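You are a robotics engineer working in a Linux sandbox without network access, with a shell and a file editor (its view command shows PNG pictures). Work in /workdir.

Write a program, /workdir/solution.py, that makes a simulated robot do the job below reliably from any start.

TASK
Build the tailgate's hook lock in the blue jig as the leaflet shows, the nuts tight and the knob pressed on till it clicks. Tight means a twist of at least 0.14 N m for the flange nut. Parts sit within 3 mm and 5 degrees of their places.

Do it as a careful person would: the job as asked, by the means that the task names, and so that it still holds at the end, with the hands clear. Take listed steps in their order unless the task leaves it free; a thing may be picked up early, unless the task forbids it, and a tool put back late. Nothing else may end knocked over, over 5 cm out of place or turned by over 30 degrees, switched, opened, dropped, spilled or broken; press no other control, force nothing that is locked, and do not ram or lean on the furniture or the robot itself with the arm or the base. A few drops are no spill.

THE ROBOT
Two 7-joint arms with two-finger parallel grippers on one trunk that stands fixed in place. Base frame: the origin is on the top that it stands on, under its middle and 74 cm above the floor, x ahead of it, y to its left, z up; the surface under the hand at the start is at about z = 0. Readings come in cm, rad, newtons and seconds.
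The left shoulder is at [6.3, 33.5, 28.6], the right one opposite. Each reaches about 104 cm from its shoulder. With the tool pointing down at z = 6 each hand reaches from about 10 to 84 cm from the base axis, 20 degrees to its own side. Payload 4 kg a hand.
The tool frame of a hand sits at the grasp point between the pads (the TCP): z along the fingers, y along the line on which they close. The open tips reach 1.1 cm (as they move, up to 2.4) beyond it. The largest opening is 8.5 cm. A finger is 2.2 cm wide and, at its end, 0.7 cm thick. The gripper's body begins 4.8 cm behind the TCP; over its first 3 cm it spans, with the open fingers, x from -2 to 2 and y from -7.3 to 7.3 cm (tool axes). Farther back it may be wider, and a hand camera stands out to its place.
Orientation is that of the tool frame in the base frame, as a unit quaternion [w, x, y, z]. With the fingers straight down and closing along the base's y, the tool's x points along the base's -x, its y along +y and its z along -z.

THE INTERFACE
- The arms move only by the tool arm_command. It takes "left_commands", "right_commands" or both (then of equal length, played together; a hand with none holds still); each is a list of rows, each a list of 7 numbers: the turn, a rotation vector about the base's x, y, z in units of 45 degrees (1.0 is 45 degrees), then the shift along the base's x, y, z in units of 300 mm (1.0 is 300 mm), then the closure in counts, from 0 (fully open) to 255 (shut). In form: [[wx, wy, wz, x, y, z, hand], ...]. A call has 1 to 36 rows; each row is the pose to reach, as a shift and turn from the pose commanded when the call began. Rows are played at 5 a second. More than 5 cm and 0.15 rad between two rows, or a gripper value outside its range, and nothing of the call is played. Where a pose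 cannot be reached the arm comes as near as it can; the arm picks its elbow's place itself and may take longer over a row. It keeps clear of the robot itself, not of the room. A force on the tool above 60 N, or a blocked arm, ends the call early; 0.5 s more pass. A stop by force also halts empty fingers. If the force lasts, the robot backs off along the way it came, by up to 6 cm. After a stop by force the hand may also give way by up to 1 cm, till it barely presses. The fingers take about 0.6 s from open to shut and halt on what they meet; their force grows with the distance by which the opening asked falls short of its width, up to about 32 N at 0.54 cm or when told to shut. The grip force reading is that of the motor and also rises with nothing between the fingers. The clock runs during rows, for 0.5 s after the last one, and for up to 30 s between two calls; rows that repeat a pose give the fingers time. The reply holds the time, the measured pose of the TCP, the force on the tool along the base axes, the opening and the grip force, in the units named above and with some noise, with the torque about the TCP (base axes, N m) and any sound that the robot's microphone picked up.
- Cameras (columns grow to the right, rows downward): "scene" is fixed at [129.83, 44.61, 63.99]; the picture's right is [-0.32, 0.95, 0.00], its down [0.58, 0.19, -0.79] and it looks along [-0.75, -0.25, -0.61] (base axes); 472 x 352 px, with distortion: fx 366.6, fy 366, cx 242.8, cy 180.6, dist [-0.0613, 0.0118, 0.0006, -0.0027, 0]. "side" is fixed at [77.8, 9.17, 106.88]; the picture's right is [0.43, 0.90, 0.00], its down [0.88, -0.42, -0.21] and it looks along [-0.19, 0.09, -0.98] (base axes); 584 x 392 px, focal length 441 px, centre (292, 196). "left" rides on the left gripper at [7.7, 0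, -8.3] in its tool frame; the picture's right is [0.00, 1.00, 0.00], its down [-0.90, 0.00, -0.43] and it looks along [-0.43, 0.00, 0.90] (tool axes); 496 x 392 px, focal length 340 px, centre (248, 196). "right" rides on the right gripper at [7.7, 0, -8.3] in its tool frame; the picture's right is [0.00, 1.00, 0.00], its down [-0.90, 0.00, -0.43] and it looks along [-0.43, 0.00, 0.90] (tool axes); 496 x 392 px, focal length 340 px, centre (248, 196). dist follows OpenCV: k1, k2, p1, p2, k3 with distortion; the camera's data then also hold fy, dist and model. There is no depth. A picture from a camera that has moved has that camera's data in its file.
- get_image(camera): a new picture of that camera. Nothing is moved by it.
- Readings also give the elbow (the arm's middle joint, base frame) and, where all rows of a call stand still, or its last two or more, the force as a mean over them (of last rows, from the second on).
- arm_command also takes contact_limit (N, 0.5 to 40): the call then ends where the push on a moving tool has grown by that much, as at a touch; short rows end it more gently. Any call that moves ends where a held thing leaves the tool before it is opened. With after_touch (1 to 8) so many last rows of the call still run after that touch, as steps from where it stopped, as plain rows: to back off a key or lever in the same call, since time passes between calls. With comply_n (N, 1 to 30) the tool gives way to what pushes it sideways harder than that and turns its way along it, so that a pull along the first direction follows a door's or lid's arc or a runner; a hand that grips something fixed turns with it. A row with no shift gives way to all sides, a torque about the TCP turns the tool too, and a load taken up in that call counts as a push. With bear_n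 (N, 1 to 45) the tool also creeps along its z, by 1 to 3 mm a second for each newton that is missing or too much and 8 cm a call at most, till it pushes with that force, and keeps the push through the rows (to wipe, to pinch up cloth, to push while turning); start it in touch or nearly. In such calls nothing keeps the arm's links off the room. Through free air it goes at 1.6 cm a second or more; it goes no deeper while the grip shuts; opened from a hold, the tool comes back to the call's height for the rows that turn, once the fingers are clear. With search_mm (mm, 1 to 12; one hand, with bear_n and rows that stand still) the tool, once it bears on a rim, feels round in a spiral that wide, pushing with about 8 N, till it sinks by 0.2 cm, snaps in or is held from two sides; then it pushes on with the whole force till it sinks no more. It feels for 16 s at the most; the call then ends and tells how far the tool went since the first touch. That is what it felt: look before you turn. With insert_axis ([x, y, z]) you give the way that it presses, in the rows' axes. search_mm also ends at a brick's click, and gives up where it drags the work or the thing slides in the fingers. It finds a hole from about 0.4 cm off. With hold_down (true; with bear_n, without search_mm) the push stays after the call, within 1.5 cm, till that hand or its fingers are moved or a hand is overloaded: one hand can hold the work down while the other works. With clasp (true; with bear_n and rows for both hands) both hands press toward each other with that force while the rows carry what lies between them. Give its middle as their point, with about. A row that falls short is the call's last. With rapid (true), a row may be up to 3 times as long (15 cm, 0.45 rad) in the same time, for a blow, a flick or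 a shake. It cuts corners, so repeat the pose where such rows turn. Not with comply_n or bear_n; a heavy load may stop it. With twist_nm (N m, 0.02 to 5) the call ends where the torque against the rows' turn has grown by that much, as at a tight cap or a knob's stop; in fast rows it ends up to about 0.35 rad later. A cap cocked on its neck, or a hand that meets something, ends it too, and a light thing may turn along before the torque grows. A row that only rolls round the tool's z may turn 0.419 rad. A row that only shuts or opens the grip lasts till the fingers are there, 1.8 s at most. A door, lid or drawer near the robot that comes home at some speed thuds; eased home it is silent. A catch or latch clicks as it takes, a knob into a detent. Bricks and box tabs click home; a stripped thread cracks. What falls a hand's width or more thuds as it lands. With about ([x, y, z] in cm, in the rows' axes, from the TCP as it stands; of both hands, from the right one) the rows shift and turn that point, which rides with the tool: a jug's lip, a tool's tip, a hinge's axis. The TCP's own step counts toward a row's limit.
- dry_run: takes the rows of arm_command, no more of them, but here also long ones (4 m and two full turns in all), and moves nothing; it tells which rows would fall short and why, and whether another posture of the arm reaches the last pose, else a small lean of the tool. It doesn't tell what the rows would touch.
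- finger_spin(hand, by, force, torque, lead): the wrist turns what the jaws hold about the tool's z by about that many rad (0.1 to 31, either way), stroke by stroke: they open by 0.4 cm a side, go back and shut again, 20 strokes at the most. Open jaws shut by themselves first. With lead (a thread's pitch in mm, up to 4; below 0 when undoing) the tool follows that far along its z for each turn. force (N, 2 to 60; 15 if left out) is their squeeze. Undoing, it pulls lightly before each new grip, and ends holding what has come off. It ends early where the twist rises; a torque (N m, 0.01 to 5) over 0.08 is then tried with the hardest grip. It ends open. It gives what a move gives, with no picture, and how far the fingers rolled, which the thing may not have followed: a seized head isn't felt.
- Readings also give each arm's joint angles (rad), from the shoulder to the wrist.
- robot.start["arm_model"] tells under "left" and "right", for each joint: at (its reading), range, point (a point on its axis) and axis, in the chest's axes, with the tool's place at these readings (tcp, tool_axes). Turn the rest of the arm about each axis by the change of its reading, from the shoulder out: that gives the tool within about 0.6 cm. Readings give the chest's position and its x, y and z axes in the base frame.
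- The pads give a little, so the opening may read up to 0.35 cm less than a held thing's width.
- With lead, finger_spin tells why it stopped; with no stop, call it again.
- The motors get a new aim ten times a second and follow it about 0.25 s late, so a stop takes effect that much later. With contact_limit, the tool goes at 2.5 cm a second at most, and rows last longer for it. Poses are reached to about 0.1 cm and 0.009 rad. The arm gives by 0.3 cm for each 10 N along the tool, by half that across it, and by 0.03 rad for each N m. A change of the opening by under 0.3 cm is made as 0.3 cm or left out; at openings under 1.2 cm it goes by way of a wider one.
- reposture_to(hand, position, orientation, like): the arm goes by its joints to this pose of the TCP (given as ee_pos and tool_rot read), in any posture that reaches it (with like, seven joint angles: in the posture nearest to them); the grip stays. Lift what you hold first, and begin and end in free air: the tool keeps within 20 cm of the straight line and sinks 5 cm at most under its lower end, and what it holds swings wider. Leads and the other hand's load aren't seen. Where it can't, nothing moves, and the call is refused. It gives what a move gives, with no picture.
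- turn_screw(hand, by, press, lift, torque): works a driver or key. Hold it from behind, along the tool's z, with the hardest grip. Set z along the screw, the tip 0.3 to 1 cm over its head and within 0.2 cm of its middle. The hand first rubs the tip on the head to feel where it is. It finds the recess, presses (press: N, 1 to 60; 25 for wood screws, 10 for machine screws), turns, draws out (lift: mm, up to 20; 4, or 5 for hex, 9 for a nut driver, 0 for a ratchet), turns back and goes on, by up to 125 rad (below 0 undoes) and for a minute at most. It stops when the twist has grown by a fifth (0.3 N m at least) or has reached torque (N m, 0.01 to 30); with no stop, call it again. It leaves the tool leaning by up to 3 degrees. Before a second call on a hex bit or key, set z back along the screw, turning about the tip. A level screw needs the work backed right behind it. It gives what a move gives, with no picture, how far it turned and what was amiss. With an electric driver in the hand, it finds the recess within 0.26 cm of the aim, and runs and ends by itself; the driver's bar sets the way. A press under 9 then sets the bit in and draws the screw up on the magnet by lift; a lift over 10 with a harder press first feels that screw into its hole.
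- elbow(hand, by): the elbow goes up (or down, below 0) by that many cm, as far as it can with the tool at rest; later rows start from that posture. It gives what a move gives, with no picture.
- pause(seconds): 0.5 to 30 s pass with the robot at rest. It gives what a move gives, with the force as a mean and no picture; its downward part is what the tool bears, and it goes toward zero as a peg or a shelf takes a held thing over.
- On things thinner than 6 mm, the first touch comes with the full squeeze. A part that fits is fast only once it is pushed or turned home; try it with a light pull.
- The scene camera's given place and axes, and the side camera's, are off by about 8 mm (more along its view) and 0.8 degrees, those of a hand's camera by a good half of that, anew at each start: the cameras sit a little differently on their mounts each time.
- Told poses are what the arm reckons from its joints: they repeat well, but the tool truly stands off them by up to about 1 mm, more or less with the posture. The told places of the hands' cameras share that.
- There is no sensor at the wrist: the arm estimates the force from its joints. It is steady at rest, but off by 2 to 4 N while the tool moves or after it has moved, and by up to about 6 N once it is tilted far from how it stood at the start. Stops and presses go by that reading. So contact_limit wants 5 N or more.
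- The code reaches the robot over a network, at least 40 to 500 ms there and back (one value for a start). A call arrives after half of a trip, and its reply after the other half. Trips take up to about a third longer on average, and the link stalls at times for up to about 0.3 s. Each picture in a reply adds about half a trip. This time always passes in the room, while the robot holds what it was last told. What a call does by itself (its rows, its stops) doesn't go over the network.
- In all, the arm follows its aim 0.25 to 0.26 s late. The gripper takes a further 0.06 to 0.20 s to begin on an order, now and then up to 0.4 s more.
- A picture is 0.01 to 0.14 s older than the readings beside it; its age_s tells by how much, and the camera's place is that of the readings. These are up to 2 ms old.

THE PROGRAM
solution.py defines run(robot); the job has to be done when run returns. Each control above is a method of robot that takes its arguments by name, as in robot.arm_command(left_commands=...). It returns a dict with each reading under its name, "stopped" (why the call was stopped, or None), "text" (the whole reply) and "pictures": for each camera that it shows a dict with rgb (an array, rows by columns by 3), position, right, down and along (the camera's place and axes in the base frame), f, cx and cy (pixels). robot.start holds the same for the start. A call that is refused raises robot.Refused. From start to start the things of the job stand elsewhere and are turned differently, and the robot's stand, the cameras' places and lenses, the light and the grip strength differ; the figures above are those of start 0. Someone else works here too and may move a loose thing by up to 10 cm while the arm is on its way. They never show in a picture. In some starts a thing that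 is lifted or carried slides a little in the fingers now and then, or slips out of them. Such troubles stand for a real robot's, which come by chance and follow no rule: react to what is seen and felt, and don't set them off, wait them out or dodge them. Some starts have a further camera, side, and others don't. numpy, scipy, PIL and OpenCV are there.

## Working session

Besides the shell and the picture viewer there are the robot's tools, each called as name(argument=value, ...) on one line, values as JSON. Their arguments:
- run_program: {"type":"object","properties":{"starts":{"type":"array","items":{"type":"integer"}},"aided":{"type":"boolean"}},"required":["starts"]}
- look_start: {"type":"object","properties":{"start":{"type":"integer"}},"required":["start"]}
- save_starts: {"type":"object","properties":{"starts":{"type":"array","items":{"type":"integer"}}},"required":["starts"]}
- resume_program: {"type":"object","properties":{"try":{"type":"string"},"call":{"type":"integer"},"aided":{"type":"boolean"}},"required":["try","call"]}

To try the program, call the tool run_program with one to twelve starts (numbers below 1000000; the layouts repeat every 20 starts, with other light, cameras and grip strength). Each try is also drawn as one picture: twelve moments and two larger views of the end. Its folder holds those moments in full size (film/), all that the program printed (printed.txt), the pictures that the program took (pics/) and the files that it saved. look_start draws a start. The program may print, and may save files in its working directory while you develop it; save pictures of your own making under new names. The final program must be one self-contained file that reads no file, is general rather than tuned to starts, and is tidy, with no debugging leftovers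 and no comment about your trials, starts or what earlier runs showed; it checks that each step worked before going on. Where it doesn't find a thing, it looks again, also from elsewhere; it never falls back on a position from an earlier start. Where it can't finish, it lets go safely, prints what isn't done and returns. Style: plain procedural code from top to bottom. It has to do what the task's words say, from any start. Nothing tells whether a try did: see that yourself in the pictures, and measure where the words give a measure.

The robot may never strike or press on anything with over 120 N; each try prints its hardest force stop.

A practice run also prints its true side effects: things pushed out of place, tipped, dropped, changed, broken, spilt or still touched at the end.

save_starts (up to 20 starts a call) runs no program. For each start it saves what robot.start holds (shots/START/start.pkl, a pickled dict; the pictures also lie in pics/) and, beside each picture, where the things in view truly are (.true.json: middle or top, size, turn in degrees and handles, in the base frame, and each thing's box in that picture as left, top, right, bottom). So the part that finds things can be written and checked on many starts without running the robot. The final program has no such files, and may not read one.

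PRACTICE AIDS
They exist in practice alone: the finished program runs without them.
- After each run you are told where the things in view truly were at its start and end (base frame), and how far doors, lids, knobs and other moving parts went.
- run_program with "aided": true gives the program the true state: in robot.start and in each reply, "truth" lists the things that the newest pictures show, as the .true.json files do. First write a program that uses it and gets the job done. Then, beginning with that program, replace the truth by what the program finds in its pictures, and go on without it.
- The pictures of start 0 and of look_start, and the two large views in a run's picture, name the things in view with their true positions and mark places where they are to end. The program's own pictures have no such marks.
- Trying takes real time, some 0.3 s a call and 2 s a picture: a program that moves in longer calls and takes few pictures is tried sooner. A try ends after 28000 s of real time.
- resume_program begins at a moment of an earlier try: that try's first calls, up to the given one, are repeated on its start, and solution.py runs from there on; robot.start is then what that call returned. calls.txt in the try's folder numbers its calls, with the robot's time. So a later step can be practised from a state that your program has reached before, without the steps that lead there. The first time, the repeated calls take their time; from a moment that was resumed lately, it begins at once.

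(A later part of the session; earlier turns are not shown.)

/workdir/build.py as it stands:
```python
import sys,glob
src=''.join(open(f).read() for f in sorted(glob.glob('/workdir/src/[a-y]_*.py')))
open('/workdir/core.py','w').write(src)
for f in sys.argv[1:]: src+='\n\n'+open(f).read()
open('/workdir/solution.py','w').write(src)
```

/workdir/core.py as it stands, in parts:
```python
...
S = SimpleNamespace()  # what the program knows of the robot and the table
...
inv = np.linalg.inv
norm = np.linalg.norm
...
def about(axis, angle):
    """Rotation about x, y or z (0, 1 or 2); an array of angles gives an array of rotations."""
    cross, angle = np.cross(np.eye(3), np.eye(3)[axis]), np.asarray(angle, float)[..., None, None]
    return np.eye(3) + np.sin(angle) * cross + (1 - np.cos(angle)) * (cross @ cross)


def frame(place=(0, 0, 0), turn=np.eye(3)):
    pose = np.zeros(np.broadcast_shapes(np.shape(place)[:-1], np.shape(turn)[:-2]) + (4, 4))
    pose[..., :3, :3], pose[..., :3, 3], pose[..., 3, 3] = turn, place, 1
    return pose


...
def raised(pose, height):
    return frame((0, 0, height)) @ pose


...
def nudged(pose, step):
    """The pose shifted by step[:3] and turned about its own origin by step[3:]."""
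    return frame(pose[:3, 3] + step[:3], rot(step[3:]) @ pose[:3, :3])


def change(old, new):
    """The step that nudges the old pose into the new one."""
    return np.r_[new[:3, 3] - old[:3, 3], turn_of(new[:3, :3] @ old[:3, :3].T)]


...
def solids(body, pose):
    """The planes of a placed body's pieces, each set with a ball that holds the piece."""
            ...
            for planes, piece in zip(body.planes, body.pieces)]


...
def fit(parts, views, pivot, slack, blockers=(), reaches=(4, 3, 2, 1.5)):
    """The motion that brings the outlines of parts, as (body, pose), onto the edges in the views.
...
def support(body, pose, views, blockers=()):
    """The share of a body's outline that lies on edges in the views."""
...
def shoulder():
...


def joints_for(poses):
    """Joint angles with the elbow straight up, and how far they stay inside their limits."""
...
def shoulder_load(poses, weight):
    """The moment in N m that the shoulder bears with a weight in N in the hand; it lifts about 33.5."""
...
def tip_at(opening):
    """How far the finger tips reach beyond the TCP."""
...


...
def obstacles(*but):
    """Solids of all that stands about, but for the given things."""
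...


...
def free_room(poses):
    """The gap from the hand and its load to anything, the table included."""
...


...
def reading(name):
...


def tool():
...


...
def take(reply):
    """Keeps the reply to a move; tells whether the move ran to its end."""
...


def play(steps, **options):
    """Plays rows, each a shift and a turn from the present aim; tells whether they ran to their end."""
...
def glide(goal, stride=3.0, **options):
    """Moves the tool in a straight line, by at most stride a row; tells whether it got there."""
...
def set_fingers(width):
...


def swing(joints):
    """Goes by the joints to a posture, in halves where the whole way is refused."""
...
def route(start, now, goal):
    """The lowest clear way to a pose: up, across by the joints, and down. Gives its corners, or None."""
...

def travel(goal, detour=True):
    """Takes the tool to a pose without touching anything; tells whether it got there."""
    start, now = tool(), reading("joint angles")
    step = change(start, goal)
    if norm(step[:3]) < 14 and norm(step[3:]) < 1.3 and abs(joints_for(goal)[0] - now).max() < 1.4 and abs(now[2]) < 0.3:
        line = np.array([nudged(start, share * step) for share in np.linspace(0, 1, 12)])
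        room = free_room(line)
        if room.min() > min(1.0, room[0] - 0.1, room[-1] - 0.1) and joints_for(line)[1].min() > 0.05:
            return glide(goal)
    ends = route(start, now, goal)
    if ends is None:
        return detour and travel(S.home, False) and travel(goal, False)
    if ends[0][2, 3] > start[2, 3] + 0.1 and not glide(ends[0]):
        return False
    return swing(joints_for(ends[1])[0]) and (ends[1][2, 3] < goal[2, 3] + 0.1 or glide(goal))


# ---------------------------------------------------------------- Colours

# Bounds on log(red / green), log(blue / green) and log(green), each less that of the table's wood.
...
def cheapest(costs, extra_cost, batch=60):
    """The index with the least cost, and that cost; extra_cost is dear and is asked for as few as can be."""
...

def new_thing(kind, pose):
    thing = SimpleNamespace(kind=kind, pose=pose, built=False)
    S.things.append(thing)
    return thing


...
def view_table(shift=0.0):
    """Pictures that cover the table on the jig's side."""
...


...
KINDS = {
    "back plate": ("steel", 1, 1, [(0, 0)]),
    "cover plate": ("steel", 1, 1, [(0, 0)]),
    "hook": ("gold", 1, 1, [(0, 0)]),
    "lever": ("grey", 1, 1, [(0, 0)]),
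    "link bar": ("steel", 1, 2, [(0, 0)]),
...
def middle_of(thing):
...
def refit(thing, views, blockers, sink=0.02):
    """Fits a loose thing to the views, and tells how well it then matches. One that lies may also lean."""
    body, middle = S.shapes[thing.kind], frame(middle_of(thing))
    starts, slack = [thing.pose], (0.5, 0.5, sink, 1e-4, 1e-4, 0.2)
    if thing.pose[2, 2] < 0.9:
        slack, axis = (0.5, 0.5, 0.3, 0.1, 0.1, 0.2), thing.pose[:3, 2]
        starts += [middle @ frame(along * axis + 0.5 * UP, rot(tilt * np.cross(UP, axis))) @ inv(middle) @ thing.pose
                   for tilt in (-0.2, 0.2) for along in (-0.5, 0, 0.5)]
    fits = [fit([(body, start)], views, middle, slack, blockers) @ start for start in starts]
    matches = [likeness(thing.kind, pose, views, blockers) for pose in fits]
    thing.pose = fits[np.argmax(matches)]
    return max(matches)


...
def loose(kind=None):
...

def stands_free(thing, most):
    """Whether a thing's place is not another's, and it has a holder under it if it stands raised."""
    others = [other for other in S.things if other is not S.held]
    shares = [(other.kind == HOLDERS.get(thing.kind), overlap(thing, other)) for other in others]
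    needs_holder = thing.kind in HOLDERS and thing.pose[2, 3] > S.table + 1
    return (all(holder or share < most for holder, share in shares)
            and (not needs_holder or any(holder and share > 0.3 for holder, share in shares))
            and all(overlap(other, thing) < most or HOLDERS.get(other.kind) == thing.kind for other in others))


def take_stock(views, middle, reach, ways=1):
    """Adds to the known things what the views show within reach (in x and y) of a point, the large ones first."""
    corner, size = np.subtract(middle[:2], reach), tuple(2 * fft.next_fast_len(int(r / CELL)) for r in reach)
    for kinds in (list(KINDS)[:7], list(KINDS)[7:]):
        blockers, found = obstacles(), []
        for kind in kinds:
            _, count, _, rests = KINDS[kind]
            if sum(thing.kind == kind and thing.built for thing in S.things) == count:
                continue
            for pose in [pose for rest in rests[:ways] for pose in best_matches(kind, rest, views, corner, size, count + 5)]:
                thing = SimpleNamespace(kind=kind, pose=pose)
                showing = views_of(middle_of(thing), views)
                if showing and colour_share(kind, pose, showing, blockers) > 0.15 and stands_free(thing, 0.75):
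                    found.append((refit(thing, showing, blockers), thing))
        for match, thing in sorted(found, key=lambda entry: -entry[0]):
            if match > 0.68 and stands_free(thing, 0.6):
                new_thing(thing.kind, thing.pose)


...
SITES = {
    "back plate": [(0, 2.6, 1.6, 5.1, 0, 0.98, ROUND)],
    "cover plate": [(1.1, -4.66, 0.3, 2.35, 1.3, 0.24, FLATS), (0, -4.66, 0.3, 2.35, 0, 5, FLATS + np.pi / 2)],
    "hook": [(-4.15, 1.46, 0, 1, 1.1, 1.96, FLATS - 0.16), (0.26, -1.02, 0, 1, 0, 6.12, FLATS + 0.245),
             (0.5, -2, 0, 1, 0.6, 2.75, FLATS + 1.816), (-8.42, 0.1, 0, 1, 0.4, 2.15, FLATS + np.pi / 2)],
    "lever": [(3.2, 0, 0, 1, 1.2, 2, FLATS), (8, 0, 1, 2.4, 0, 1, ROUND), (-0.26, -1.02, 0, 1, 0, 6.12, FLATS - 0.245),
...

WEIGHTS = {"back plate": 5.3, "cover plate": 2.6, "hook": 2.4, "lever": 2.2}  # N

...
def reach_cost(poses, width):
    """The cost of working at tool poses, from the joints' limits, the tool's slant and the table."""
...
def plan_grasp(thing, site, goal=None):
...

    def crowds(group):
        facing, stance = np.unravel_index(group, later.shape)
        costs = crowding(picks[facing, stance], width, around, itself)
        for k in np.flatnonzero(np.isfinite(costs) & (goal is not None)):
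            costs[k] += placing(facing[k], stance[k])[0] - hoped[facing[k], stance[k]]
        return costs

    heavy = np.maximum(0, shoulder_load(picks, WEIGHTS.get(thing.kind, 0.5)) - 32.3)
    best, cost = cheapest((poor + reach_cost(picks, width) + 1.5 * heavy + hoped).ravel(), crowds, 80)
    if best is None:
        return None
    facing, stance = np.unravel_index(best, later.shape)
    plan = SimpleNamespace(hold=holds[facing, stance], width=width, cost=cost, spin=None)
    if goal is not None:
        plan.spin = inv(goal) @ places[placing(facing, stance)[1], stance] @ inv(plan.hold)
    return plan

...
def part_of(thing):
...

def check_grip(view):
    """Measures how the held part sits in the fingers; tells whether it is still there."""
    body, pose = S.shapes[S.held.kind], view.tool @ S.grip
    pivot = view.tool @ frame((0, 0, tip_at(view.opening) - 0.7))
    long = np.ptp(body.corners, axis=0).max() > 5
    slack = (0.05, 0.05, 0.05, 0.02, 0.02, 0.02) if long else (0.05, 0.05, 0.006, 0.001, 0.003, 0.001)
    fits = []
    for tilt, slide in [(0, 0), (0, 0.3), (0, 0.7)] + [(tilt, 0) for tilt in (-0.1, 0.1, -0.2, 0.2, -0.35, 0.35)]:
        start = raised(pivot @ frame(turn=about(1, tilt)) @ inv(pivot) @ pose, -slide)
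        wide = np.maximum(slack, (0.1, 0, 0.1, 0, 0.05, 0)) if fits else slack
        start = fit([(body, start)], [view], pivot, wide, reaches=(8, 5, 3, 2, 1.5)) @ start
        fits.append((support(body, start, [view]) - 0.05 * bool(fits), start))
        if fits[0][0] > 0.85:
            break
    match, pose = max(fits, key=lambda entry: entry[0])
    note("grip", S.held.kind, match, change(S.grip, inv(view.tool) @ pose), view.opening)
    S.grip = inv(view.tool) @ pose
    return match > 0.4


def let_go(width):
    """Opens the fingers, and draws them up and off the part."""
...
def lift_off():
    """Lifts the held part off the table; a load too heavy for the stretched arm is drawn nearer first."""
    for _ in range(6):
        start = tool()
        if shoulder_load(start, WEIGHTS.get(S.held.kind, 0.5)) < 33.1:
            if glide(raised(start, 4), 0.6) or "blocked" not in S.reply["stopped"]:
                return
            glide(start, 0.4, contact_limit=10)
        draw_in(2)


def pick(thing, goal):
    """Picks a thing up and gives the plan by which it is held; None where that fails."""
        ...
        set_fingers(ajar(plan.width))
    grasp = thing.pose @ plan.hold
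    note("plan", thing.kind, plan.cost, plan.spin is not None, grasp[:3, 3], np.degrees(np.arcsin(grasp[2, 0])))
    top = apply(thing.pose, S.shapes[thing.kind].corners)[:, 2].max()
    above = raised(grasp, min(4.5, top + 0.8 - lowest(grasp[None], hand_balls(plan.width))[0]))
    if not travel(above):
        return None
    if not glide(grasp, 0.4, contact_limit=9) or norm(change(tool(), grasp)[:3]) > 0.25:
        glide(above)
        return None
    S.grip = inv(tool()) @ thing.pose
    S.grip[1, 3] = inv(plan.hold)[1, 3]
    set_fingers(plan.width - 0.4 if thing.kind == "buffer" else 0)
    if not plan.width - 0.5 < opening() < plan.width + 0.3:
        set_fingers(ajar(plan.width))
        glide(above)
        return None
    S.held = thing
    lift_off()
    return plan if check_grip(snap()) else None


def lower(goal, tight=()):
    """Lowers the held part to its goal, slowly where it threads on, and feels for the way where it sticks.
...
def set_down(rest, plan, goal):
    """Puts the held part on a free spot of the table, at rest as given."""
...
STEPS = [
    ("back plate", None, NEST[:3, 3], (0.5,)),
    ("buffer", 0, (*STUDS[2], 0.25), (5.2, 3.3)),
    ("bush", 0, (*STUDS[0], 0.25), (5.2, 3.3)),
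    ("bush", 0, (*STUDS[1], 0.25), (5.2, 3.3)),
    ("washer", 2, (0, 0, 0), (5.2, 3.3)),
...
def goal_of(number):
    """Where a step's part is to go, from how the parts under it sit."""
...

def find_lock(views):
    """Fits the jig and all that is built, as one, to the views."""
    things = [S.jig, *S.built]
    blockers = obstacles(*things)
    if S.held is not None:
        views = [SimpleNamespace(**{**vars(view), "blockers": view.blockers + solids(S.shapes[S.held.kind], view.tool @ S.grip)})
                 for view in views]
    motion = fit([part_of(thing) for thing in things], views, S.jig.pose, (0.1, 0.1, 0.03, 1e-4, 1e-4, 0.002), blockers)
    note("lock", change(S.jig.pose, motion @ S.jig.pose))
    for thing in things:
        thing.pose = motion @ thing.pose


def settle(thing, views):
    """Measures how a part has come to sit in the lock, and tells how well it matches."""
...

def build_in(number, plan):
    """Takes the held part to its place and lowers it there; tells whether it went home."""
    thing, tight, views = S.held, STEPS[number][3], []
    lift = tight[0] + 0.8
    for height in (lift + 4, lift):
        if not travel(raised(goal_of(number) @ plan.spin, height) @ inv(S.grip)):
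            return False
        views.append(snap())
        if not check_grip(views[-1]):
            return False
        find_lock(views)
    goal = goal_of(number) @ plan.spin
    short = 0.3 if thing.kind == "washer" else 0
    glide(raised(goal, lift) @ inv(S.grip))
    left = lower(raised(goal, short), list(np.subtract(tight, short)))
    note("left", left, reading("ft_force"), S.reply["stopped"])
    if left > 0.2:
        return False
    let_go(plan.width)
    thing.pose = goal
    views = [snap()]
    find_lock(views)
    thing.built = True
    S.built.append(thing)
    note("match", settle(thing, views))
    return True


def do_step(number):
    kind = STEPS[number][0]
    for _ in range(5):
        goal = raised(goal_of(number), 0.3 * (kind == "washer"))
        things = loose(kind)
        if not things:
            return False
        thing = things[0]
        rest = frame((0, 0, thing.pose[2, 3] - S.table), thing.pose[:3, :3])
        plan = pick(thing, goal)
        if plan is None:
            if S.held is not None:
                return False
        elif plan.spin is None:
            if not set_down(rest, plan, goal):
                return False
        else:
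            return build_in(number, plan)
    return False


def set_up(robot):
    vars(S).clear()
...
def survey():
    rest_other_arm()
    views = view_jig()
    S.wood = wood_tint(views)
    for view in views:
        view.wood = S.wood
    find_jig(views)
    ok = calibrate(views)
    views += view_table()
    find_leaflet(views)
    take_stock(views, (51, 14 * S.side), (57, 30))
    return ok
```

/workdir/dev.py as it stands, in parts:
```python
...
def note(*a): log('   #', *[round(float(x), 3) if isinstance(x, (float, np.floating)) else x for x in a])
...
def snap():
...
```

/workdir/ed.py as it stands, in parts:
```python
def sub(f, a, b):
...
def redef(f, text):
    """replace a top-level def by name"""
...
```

View /workdir/v/a.png

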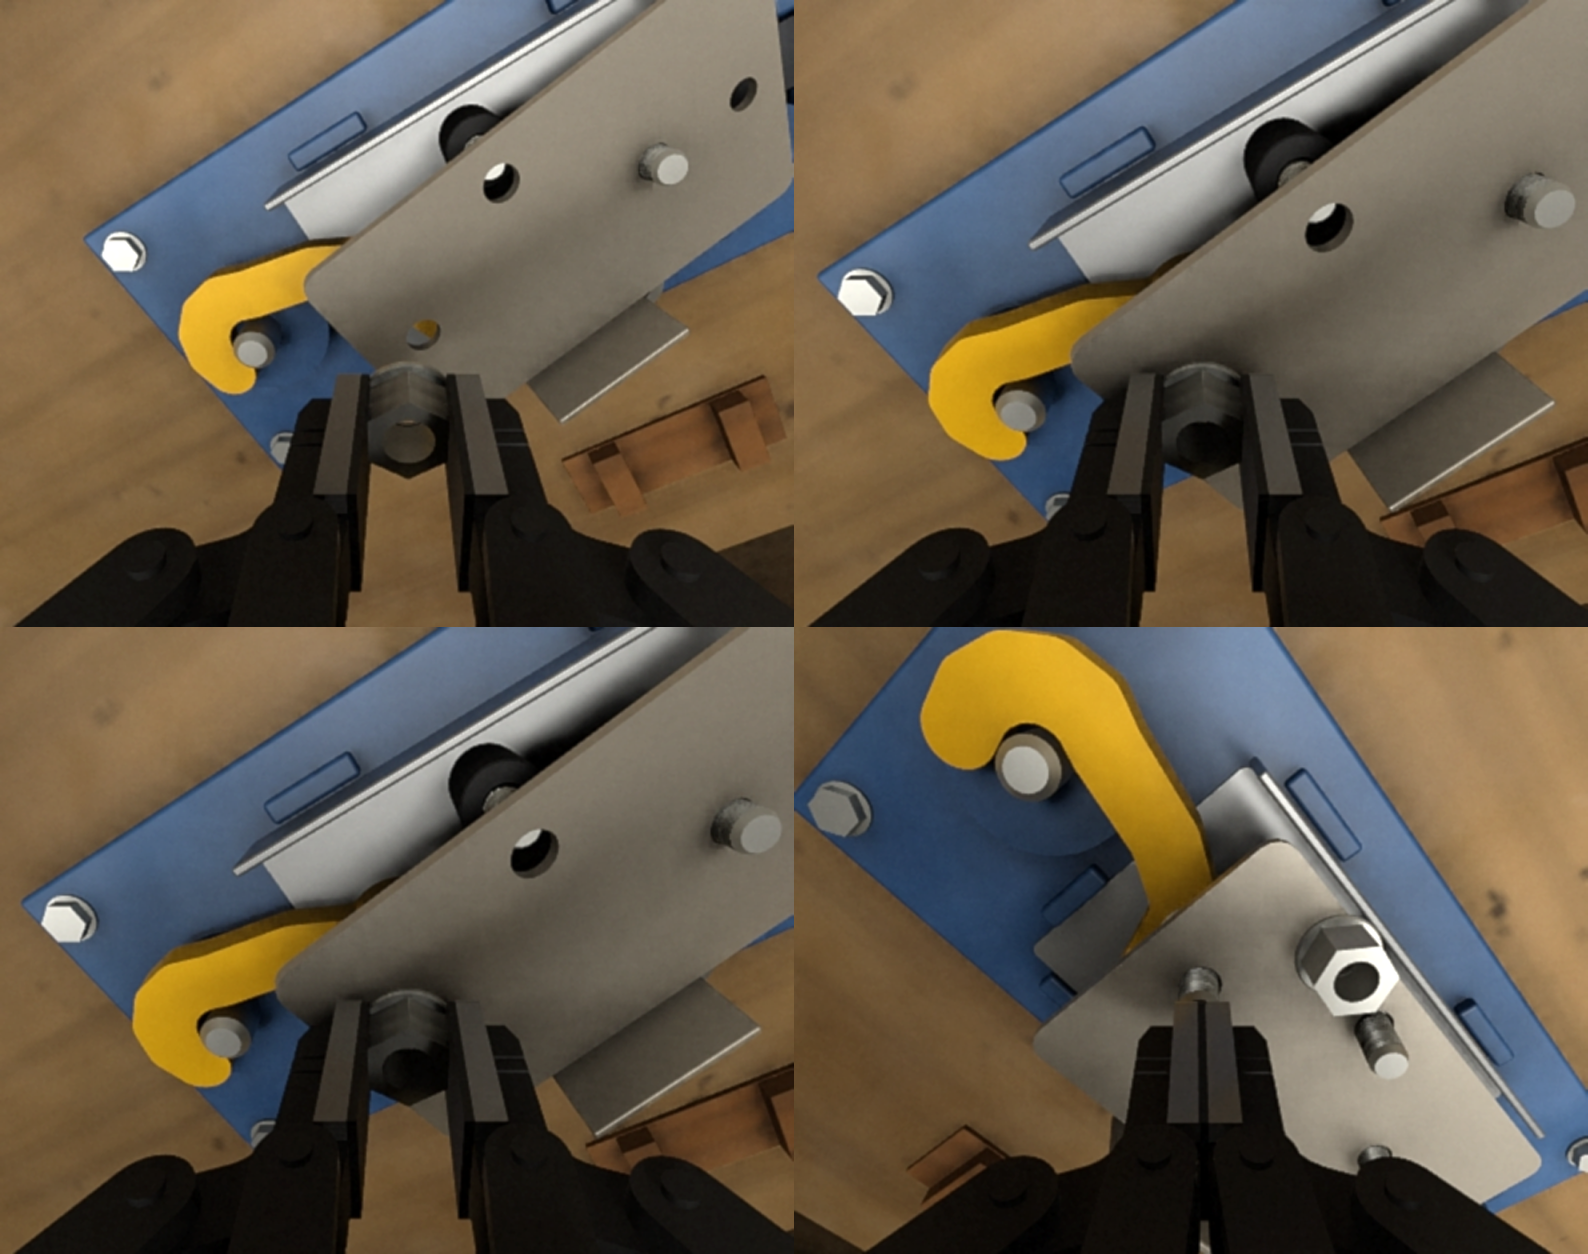

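```bash
cd /workdir && python - <<'EOF'
from ed import *
redef('d', '''
def travel(goal, detour=True):
    """Takes the tool to a pose without touching anything; tells whether it got there."""
    start, now = tool(), reading("joint angles")
    step = change(start, goal)
    shift, turn = norm(step[:3]), norm(step[3:])
    alike = abs(joints_for(goal)[0] - now).max() < 1.4 and abs(now[2]) < 0.3
    if (shift < 8 and turn < 0.45) or (shift < 14 and turn < 1.3 and alike):
        line = np.array([nudged(start, share * step) for share in np.linspace(0, 1, 12)])
        room = free_room(line)
        if room.min() > min(1.0, room[0] - 0.1, room[-1] - 0.1) and joints_for(line)[1].min() > 0:
            return glide(goal)
    ends = route(start, now, goal)
    if ends is None:
        return detour and travel(S.home, False) and travel(goal, False)
    if ends[0][2, 3] > start[2, 3] + 0.1 and not glide(ends[0]):
        return False
    return swing(joints_for(ends[1])[0]) and (ends[1][2, 3] < goal[2, 3] + 0.1 or glide(goal))
''')
sub('e', '''def new_thing(kind, pose):
    thing = SimpleNamespace(kind=kind, pose=pose, built=False)''', '''def new_thing(kind, pose, match=1.0):
    thing = SimpleNamespace(kind=kind, pose=pose, match=match, built=False, misses=0)''')
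sub('f', "new_thing(thing.kind, thing.pose)", "new_thing(thing.kind, thing.pose, match)")
sub('f', '''    return (all(holder or share < most for holder, share in shares)
''', '''    return (all(holder or share < most for holder, share in shares)
            and all(norm((middle_of(other) - middle_of(thing))[:2]) > 1.2 for other in others if other.kind in SITES)
''')
sub('f', '''    thing.pose = fits[np.argmax(matches)]
    return max(matches)''', '''    thing.pose, thing.match = fits[np.argmax(matches)], max(matches)
    return thing.match''')
# gravity torque about the closing axis
sub('g', '''WEIGHTS = {"back plate": 5.3, "cover plate": 2.6, "hook": 2.4, "lever": 2.2}  # N''',
'''# The heavy parts: their weight in N and their centre of gravity.
HEAVY = {"back plate": (5.3, (0.6, 0.9, 0.6)), "cover plate": (2.6, (1.2, -0.6, 0.2)),
         "hook": (2.4, (-3, 0.1, 0.5)), "lever": (2.2, (2.2, -0.6, 0.5))}


def weight_of(thing):
    return HEAVY.get(thing.kind, (0.5,))[0]''')
sub('g', '''    heavy = np.maximum(0, shoulder_load(picks, WEIGHTS.get(thing.kind, 0.5)) - 32.3)
    best, cost = cheapest((poor + reach_cost(picks, width) + 1.5 * heavy + hoped)''', '''    heavy = 1.5 * np.maximum(0, shoulder_load(picks, weight_of(thing)) - 32.3)
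    if thing.kind in HEAVY:  # it pivots between the pads if its weight hangs to their side
        heavy += 0.2 * weight_of(thing) * abs(np.cross(np.subtract(HEAVY[thing.kind][1], (*site[:2], 0)), holds[..., :3, 1])[..., 2])
    best, cost = cheapest((poor + reach_cost(picks, width) + heavy + hoped)''')
sub('h', "WEIGHTS.get(S.held.kind, 0.5)", "weight_of(S.held)")
redef('h', '''
def check_grip(view):
    """Measures how the held part sits in the fingers; tells whether it is still there."""
    body, pose, blockers = S.shapes[S.held.kind], view.tool @ S.grip, obstacles()
    pivot = view.tool @ frame((0, 0, tip_at(view.opening) - 0.7))
    long = np.ptp(body.corners, axis=0).max() > 5
    slack = (0.05, 0.05, 0.05, 0.02, 0.02, 0.02) if long else (0.05, 0.05, 0.006, 0.001, 0.003, 0.001)
    fits = []
    for tilt, slide in [(0, 0), (0, 0.3), (0, 0.7)] + [(tilt, 0) for tilt in (-0.1, 0.1, -0.2, 0.2, -0.35, 0.35)]:
        start = raised(pivot @ frame(turn=about(1, tilt)) @ inv(pivot) @ pose, -slide)
        wide = np.maximum(slack, (0.1, 0, 0.1, 0, 0.05, 0)) if fits else slack
        start = fit([(body, start)], [view], pivot, wide, blockers, (8, 5, 3, 2, 1.5)) @ start
        fits.append((support(body, start, [view], blockers) - (0.05 if long else 0.15) * bool(fits), start))
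        if fits[0][0] > 0.85:
            break
    match, pose = max(fits, key=lambda entry: entry[0])
    note("grip", S.held.kind, match, fits[0][0], change(S.grip, inv(view.tool) @ pose), view.opening)
    S.grip = inv(view.tool) @ pose
    return match > 0.4
''')
sub('h', '''    set_fingers(plan.width - 0.4 if thing.kind == "buffer" else 0)
''', '''    set_fingers(0)
''')
sub('h', '''        glide(above)
        return None
    S.held = thing
''', '''        glide(above)
        return None
    S.held = thing
    snap()
''')
redef('i', '''
def find_lock(views):
    """Fits the jig and all that is built to the views, and then the lock alone, which has some play in the jig."""
    if S.held is not None:
        views = [SimpleNamespace(**{**vars(view), "blockers": view.blockers + solids(S.shapes[S.held.kind], view.tool @ S.grip)})
                 for view in views]
    for things, slack in (([S.jig, *S.built], (0.1, 0.1, 0.03, 1e-4, 1e-4, 0.002)), (S.built, (0.05, 0.05, 1e-4, 1e-4, 1e-4, 0.005))):
        if things:
            motion = fit([part_of(thing) for thing in things], views, S.jig.pose, slack, obstacles(*things))
            note("lock", change(S.jig.pose, motion @ S.jig.pose))
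            for thing in things:
                thing.pose = motion @ thing.pose
''')
redef('i', '''
def build_in(number, plan):
    """Takes the held part to its place and lowers it there; tells whether it went home."""
    thing, tight, views = S.held, STEPS[number][3], []
    lift = tight[0] + 0.8
    for height in (lift + 4, lift):
        if not travel(raised(goal_of(number) @ plan.spin, height) @ inv(S.grip)):
            return False
        views.append(snap())
        if not check_grip(views[-1]):
            return False
        find_lock(views)
    goal = goal_of(number) @ plan.spin
    short = 0.3 if thing.kind == "washer" else 0
    glide(raised(goal, lift) @ inv(S.grip))
    if thing.kind in SPECIAL:
        SPECIAL[thing.kind](goal)
    else:
        left = lower(raised(goal, short), list(np.subtract(tight, short)))
        note("left", left, reading("ft_force"), S.reply["stopped"])
        check_grip(snap())
        note("seat", change(goal, tool() @ S.grip))
        if left > 0.2:
            return False
    let_go(plan.width)
    thing.pose = goal
    views = [snap()]
    find_lock(views)
    thing.built = True
    S.built.append(thing)
    note("match", settle(thing, views))
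    return True
''')
redef('i', '''
def do_step(number):
    kind = STEPS[number][0]
    for _ in range(7):
        goal = raised(goal_of(number), 0.3 * (kind == "washer"))
        things = loose(kind)
        if not things:
            return False
        thing = min(things, key=lambda thing: thing.misses + (thing.match < 0.8) + abs(norm((thing.pose[:3, 3] - shoulder())[:2]) - 48) / 50)
        rest = frame((0, 0, thing.pose[2, 3] - S.table), thing.pose[:3, :3])
        plan = pick(thing, goal)
        if plan is None:
            thing.misses += 1
            if S.held is not None:
                return False
        elif plan.spin is None:
            if not set_down(rest, plan, goal):
                return False
        else:
            return build_in(number, plan)
    return False
''')
sub('r', '''    take_stock(views, (51, 14 * S.side), (57, 30))
''', '''    take_stock(views, (51, 14 * S.side), (57, 30))
    note("missing", missing())
    if missing():
        take_stock(view_table(5.0), (51, 14 * S.side), (57, 30))
        note("missing", missing())
''')
sub('f', '''def stands_free(''', '''def missing():
    return [kind for kind in SITES if sum(thing.kind == kind for thing in S.things) < KINDS[kind][1]]


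def stands_free(''')
EOF
cat >> x_run.py <<'EOF'
LAST_STEP = 19
def tru(word): return [(t['name'], t.get('centre')) for t in S.robot.truth or [] if word in t['name']]
def x_nut(goal):
    def left(): return (tool() @ S.grip)[2, 3] - goal[2, 3]
    glide(goal @ inv(S.grip), .08, contact_limit=6); note('nut touch', left()); snap(); note(tru('nut'))
    if sum(t.kind == 'nut' for t in S.built) == 1:
        play(np.zeros((2, 6)), bear_n=9, search_mm=2, insert_axis=[0, 0, -1]); note('searched', left())
    for k in range(6):
        take(S.robot.finger_spin(hand=S.hand, by=3 if k == 0 else 25, lead=1.5, torque=.25))
        snap(); note('spin', left(), reading('joint angles')[6], tru('nut'))
        if S.reply['stopped'] and ('nothing' in S.reply['stopped'] or 'twist' in S.reply['stopped'] or 'torque' in S.reply['stopped']): break
    S.closure = 254
def x_knob(goal):
    def left(): return (tool() @ S.grip)[2, 3] - goal[2, 3]
    glide(goal @ inv(S.grip), .08, contact_limit=6); note('knob touch', left()); snap(); note(tru('knob'))
    play(np.zeros((2, 6)), bear_n=9, search_mm=2, insert_axis=[0, 0, -1]); note('searched', left())
    for f in (15, 22, 30):
        play(np.zeros((6, 6)), bear_n=f, insert_axis=[0, 0, -1]); snap(); note('pressed', f, left(), tru('knob'))
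        if 'click' in S.reply['text']: break
SPECIAL = {'nut': x_nut, 'knob': x_knob}
EOF
python build.py dev.py x_run.py
```

```text
(no output)
```

run_program(starts=[8,12,0,4,1,9], aided=true)

```text
start 8: the program ran to its end; ended at 1515 s after 545 calls; force stops 0; side effects: none; picture: runs/021_start8/film.png
truly, at the start (base frame, cm): back plate middle [81.0, 0.5, 2.8], turned -74.0 degrees; lock hook middle [78.1, 19.4, 0.5], turned 141.0 degrees; lock lever middle [93.3, 25.5, 1.4], turned 158.0 degrees; link bar middle [62.2, 33.8, 0.4], turned 161.0 degrees; pivot bush middle [13.5, 5.3, 1.7], turned -13.0 degrees; thrust washer middle [51.0, 31.5, 1.4], turned 180.0 degrees; spacer collar middle [37.0, 35.9, 0.9], turned 124.0 degrees; pivot bush middle [29.2, 28.2, 1.7], turned -173.0 degrees; thrust washer middle [44.5, 32.0, 1.4], turned -176.0 degrees; spacer collar middle [18.8, 23.5, 0.9], turned 154.0 degrees; rubber buffer middle [11.9, 19.3, 1.7], turned -118.0 degrees; cover plate middle [24.3, 12.5, 1.2], turned -173.0 degrees; safety pin middle [20.1, -7.1, 0.8], turned 36.0 degrees; flange nut middle [6.7, 12.7, 0.7], turned -100.0 degrees; flange nut middle [23.7, 0.0, 0.7], turned 34.0 degrees; flange nut middle [27.2, 23.5, 0.7], turned -169.0 degrees
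truly, at the end (base frame, cm): back plate middle [49.3, 15.9, 3.8], turned 180.0 degrees; lock hook middle [58.0, 16.5, 2.2], turned -180.0 degrees; lock lever middle [42.3, 17.1, 3.1], turned -180.0 degrees; link bar middle [50.0, 19.0, 3.1], turned -180.0 degrees; pivot bush middle [54.2, 15.8, 2.9], turned 34.0 degrees; thrust washer middle [54.2, 15.8, 1.5], turned -59.0 degrees; spacer collar middle [54.2, 15.7, 3.6], turned -176.0 degrees; pivot bush middle [45.9, 15.8, 3.0], turned -2.0 degrees; thrust washer middle [45.8, 15.8, 1.5], turned 30.0 degrees; spacer collar middle [45.8, 15.8, 3.6], turned -93.0 degrees; rubber buffer middle [50.1, 13.2, 3.0], turned -135.0 degrees; cover plate middle [48.7, 16.2, 5.8], turned 180.0 degrees; safety pin middle [42.8, 15.7, 4.0], turned -19.0 degrees; flange nut middle [50.1, 13.2, 5.6], turned -109.0 degrees; flange nut middle [54.3, 15.8, 5.6], turned -48.0 degrees; flange nut middle [45.9, 15.8, 5.6], turned -47.0 degrees
True 21
failed 18
18 1515.2 75.248113243

start 12: the program ran to its end; ended at 259 s after 141 calls; force stops 0; side effects: none; picture: runs/021_start12/film.png
truly, at the start (base frame, cm): back plate middle [14.2, 0.6, 2.8], turned -62.0 degrees; lock hook middle [22.8, -28.0, 0.5], turned 33.0 degrees; lock lever middle [31.6, -7.0, 1.4], turned 60.0 degrees; link bar middle [37.8, -31.1, 0.4], turned 81.0 degrees; pivot bush middle [53.5, -26.1, 1.7], turned -173.0 degrees; thrust washer middle [49.0, -31.5, 1.4], turned 0.0 degrees; spacer collar middle [98.9, -7.8, 0.9], turned -48.0 degrees; link pin middle [72.5, -33.0, 3.9], turned 0.0 degrees; pivot bush middle [76.8, -28.0, 1.7], turned -122.0 degrees; thrust washer middle [54.8, -31.0, 1.4], turned 1.0 degrees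; spacer collar middle [79.8, -23.5, 0.9], turned 58.0 degrees; link pin middle [78.0, -33.0, 3.9], turned 0.0 degrees; rubber buffer middle [60.9, -1.3, 1.7], turned 156.0 degrees; cover plate middle [85.5, -8.3, 1.2], turned -118.0 degrees; safety pin middle [65.2, -30.2, 0.8], turned -153.0 degrees; flange nut middle [70.8, -10.3, 0.7], turned 91.0 degrees
truly, at the end (base frame, cm): back plate middle [50.8, -15.9, 3.8], turned 0.0 degrees; lock hook middle [22.8, -28.0, 0.5], turned 33.0 degrees; lock lever middle [31.6, -7.0, 1.4], turned 60.0 degrees; link bar middle [37.8, -31.1, 0.4], turned 81.0 degrees; pivot bush middle [45.9, -15.8, 3.0], turned -18.0 degrees; thrust washer middle [49.0, -31.5, 1.4], turned 0.0 degrees; spacer collar middle [98.9, -7.8, 0.9], turned -48.0 degrees; link pin middle [72.5, -33.0, 3.9], turned 0.0 degrees; pivot bush middle [76.8, -28.0, 1.7], turned -122.0 degrees; thrust washer middle [54.8, -31.0, 1.4], turned 1.0 degrees; spacer collar middle [79.8, -23.5, 0.9], turned 58.0 degrees; link pin middle [78.0, -33.0, 3.9], turned 0.0 degrees; rubber buffer middle [50.0, -13.2, 3.0], turned -105.0 degrees; cover plate middle [85.5, -8.3, 1.2], turned -118.0 degrees; safety pin middle [65.2, -30.2, 0.8], turned -153.0 degrees; flange nut middle [70.8, -10.3, 0.7], turned 91.0 degrees
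True 20
failed 3
3 258.8 36.499681216

start 0: the program ran to its end; ended at 1537 s after 505 calls; force stops 0; side effects: hl safety is still touched; picture: runs/021_start0/film.png
truly, at the start (base frame, cm): back plate middle [82.4, -2.2, 2.8], turned 140.0 degrees; lock hook middle [88.6, 16.7, 0.5], turned -33.0 degrees; lock lever middle [84.0, 30.6, 1.4], turned 149.0 degrees; link bar middle [70.0, 22.5, 0.4], turned 111.0 degrees; pivot bush middle [36.1, 32.9, 1.7], turned 175.0 degrees; thrust washer middle [51.0, 31.5, 1.4], turned 180.0 degrees; spacer collar middle [39.8, 36.2, 0.9], turned -83.0 degrees; link pin middle [27.5, 33.0, 3.9], turned 180.0 degrees; pivot bush middle [41.4, 24.6, 1.7], turned 140.0 degrees; thrust washer middle [45.0, 31.5, 1.4], turned 180.0 degrees; spacer collar middle [8.2, 11.0, 0.9], turned 162.0 degrees; link pin middle [22.0, 33.0, 3.9], turned -180.0 degrees; rubber buffer middle [55.3, 4.6, 1.7], turned -59.0 degrees; cover plate middle [23.6, 16.3, 1.2], turned -176.0 degrees; safety pin middle [12.4, 20.2, 0.8], turned 0.0 degrees; flange nut middle [56.5, 26.0, 0.7], turned -85.0 degrees
truly, at the end (base frame, cm): back plate middle [49.2, 15.9, 3.8], turned 180.0 degrees; lock hook middle [57.9, 16.4, 2.2], turned 180.0 degrees; lock lever middle [42.2, 17.0, 3.1], turned -179.0 degrees; link bar middle [50.0, 19.0, 3.1], turned 180.0 degrees; pivot bush middle [45.8, 15.8, 3.0], turned -176.0 degrees; thrust washer middle [54.2, 15.7, 1.5], turned -61.0 degrees; spacer collar middle [54.2, 15.6, 3.6], turned 101.0 degrees; link pin middle [53.4, 18.9, 3.1], turned 118.0 degrees; pivot bush middle [54.2, 15.7, 3.0], turned -109.0 degrees; thrust washer middle [45.8, 15.8, 1.5], turned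 29.0 degrees; spacer collar middle [45.8, 15.8, 3.6], turned 86.0 degrees; link pin middle [46.6, 19.0, 3.1], turned 36.0 degrees; rubber buffer middle [50.0, 13.1, 3.0], turned -9.0 degrees; cover plate middle [48.7, 16.2, 5.8], turned 180.0 degrees; safety pin middle [42.7, 15.6, 14.7], turned 133.0 degrees; flange nut middle [54.2, 15.7, 5.6], turned 79.0 degrees
True 21
Traceback (most recent call last):
  File "solution.py", line 1559, in run
    if not do_step(number): print('failed', number); break
           ~~~~~~~^^^^^^^^
  File "solution.py", line 1460, in do_step
    return build_in(number, plan)
  File "solution.py", line 1426, in build_in
    left = lower(raised(goal, short), list(np.subtract(tight, short)))
  File "solution.py", line 1326, in lower
    if not play(steps, contact_limit=6):
           ~~~~^^^^^^^^^^^^^^^^^^^^^^^^
  File "solution.py", line 508, in play
    ran = take(S.robot.arm_command(**{f"{S.hand}_commands": rows}, **options))
               ~~~~~~~~~~~~~~~~~~~^^^^^^^^^^^^^^^^^^^^^^^^^^^^^^^^^^^^^^^^^^^
  File "solution.py", line 1510, in call
    try: r = getattr(s.r, name)(**kw)
             ~~~~~~~~~~~~~~~~~~^^^^^^
Refused: row 1 steps farther than a row can; nothing moved
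17 1536.3 73.614919644

start 4: the program ran to its end; ended at 372 s after 203 calls; force stops 0; side effects: none; picture: runs/021_start4/film.png
truly, at the start (base frame, cm): back plate middle [95.5, 7.2, 2.8], turned 179.0 degrees; lock hook middle [82.8, 19.1, 0.5], turned -11.0 degrees; lock lever middle [83.7, 31.8, 1.4], turned -102.0 degrees; link bar middle [68.5, 0.3, 0.4], turned 12.0 degrees; pivot bush middle [47.3, 26.4, 1.7], turned 135.0 degrees; thrust washer middle [56.2, 31.2, 1.4], turned -177.0 degrees; spacer collar middle [15.0, 34.8, 0.9], turned 32.0 degrees; link pin middle [32.5, 33.0, 3.9], turned 180.0 degrees; pivot bush middle [22.1, 22.0, 1.7], turned 168.0 degrees; thrust washer middle [50.0, 31.5, 1.4], turned 180.0 degrees; spacer collar middle [43.2, 31.7, 0.9], turned -41.0 degrees; link pin middle [27.0, 33.0, 3.9], turned -180.0 degrees; rubber buffer middle [53.1, -0.4, 1.7], turned -53.0 degrees; cover plate middle [22.9, 8.2, 1.2], turned 46.0 degrees; safety pin middle [35.7, 21.2, 0.8], turned -163.0 degrees; flange nut middle [8.6, 12.4, 0.7], turned -146.0 degrees
truly, at the end (base frame, cm): back plate middle [54.2, 15.8, 3.8], turned -180.0 degrees; lock hook middle [82.8, 19.1, 0.5], turned -11.0 degrees; lock lever middle [74.4, 30.4, 1.4], turned -118.0 degrees; link bar middle [68.5, 0.3, 0.4], turned 12.0 degrees; pivot bush middle [59.2, 15.7, 3.0], turned -104.0 degrees; thrust washer middle [59.1, 15.6, 1.5], turned 136.0 degrees; spacer collar middle [15.0, 34.8, 0.9], turned 32.0 degrees; link pin middle [32.5, 33.0, 3.9], turned 180.0 degrees; pivot bush middle [50.8, 15.7, 3.0], turned 54.0 degrees; thrust washer middle [50.9, 15.7, 1.5], turned 0.0 degrees; spacer collar middle [43.2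, 31.7, 0.9], turned -41.0 degrees; link pin middle [27.0, 33.0, 3.9], turned -180.0 degrees; rubber buffer middle [55.0, 13.1, 3.0], turned -96.0 degrees; cover plate middle [22.9, 8.2, 1.2], turned 46.0 degrees; safety pin middle [35.7, 21.2, 0.8], turned -163.0 degrees; flange nut middle [8.6, 12.4, 0.7], turned -146.0 degrees
True 21
failed 6
6 371.6 37.79486781

start 1: the program ran to its end; ended at 1468 s after 502 calls; force stops 0; side effects: none; picture: runs/021_start1/film.png
truly, at the start (base frame, cm): back plate middle [19.9, -9.0, 2.8], turned 29.0 degrees; lock hook middle [32.2, -31.9, 0.5], turned 155.0 degrees; lock lever middle [18.0, -25.6, 1.4], turned -81.0 degrees; link bar middle [63.6, -38.4, 0.4], turned -8.0 degrees; pivot bush middle [62.3, -3.7, 1.7], turned 140.0 degrees; thrust washer middle [49.0, -31.5, 1.4], turned 0.0 degrees; spacer collar middle [60.4, -29.1, 0.9], turned -56.0 degrees; link pin middle [72.5, -33.0, 3.9], turned 0.0 degrees; pivot bush middle [61.4, -33.5, 1.7], turned 107.0 degrees; thrust washer middle [54.5, -31.1, 1.4], turned -2.0 degrees; spacer collar middle [100.1, -24.7, 0.9], turned -17.0 degrees; link pin middle [78.0, -33.0, 3.9], turned 0.0 degrees; rubber buffer middle [32.7, -19.9, 1.7], turned -72.0 degrees; cover plate middle [77.5, -11.9, 1.2], turned -166.0 degrees; safety pin middle [92.5, -26.3, 0.8], turned 89.0 degrees; flange nut middle [65.7, -27.1, 0.7], turned 72.0 degrees
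truly, at the end (base frame, cm): back plate middle [50.8, -15.9, 3.8], turned 0.0 degrees; lock hook middle [42.0, -16.5, 2.2], turned 0.0 degrees; lock lever middle [57.8, -17.1, 3.1], turned 1.0 degrees; link bar middle [50.1, -19.0, 3.1], turned -1.0 degrees; pivot bush middle [54.3, -15.8, 3.0], turned -47.0 degrees; thrust washer middle [54.2, -15.8, 1.5], turned 118.0 degrees; spacer collar middle [45.8, -15.7, 3.6], turned -37.0 degrees; link pin middle [53.5, -19.1, 3.1], turned -148.0 degrees; thrust washer middle [45.8, -15.7, 1.5], turned 78.0 degrees; spacer collar middle [54.2, -15.8, 3.6], turned 87.0 degrees; link pin middle [46.7, -19.0, 3.1], turned 31.0 degrees; rubber buffer middle [50.1, -13.2, 3.0], turned 48.0 degrees; cover plate middle [51.3, -16.2, 5.8], turned -1.0 degrees; safety pin middle [90.5, -25.8, 0.8], turned 85.0 degrees; flange nut middle [45.8, -15.8, 5.6], turned -47.0 degrees; flange nut middle [54.2, -15.8, 5.6], turned 132.0 degrees
True 21
failed 17
17 1468.2 70.204631948

start 9: the program ran to its end; ended at 356 s after 199 calls; force stops 0; side effects: none; picture: runs/021_start9/film.png
truly, at the start (base frame, cm): back plate middle [88.7, 13.8, 2.8], turned -130.0 degrees; lock hook middle [74.9, 31.6, 0.5], turned 81.0 degrees; lock lever middle [94.3, 31.4, 1.4], turned -176.0 degrees; link bar middle [63.0, 34.6, 0.4], turned 148.0 degrees; pivot bush middle [32.4, 30.3, 1.7], turned 156.0 degrees; thrust washer middle [51.0, 31.5, 1.4], turned 180.0 degrees; spacer collar middle [39.9, 3.8, 0.9], turned 137.0 degrees; link pin middle [27.5, 33.0, 3.9], turned 180.0 degrees; pivot bush middle [51.7, 26.1, 1.7], turned -60.0 degrees; thrust washer middle [45.0, 31.5, 1.4], turned 180.0 degrees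; spacer collar middle [12.3, 23.0, 0.9], turned -51.0 degrees; link pin middle [22.0, 33.0, 3.9], turned -180.0 degrees; rubber buffer middle [20.0, 22.7, 1.7], turned 100.0 degrees; cover plate middle [17.4, -2.3, 1.2], turned -65.0 degrees; safety pin middle [27.3, 25.1, 0.8], turned -83.0 degrees; flange nut middle [0.3, 23.1, 0.7], turned 58.0 degrees
truly, at the end (base frame, cm): back plate middle [49.1, 15.9, 3.8], turned -180.0 degrees; lock hook middle [74.9, 31.6, 0.5], turned 81.0 degrees; lock lever middle [94.3, 31.5, 1.4], turned -176.0 degrees; link bar middle [63.0, 34.6, 0.4], turned 148.0 degrees; pivot bush middle [45.8, 15.7, 3.0], turned -136.0 degrees; thrust washer middle [54.1, 15.7, 1.5], turned -45.0 degrees; spacer collar middle [39.9, 3.8, 0.9], turned 137.0 degrees; link pin middle [27.5, 33.0, 3.9], turned 180.0 degrees; thrust washer middle [45.8, 15.8, 1.5], turned -149.0 degrees; spacer collar middle [12.3, 23.0, 0.9], turned -51.0 degrees; link pin middle [22.0, 33.0, 3.9], turned -180.0 degrees; rubber buffer middle [49.9, 13.2, 3.0], turned 41.0 degrees; cover plate middle [17.4, -2.3, 1.2], turned -65.0 degrees; safety pin middle [27.3, 25.1, 0.8], turned -83.0 degrees; flange nut middle [0.3, 23.1, 0.7], turned 58.0 degrees; flange nut middle [46.7, 5.1, 0.7], turned -26.0 degrees
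True 21
failed 6
6 356.2 37.12972204
```

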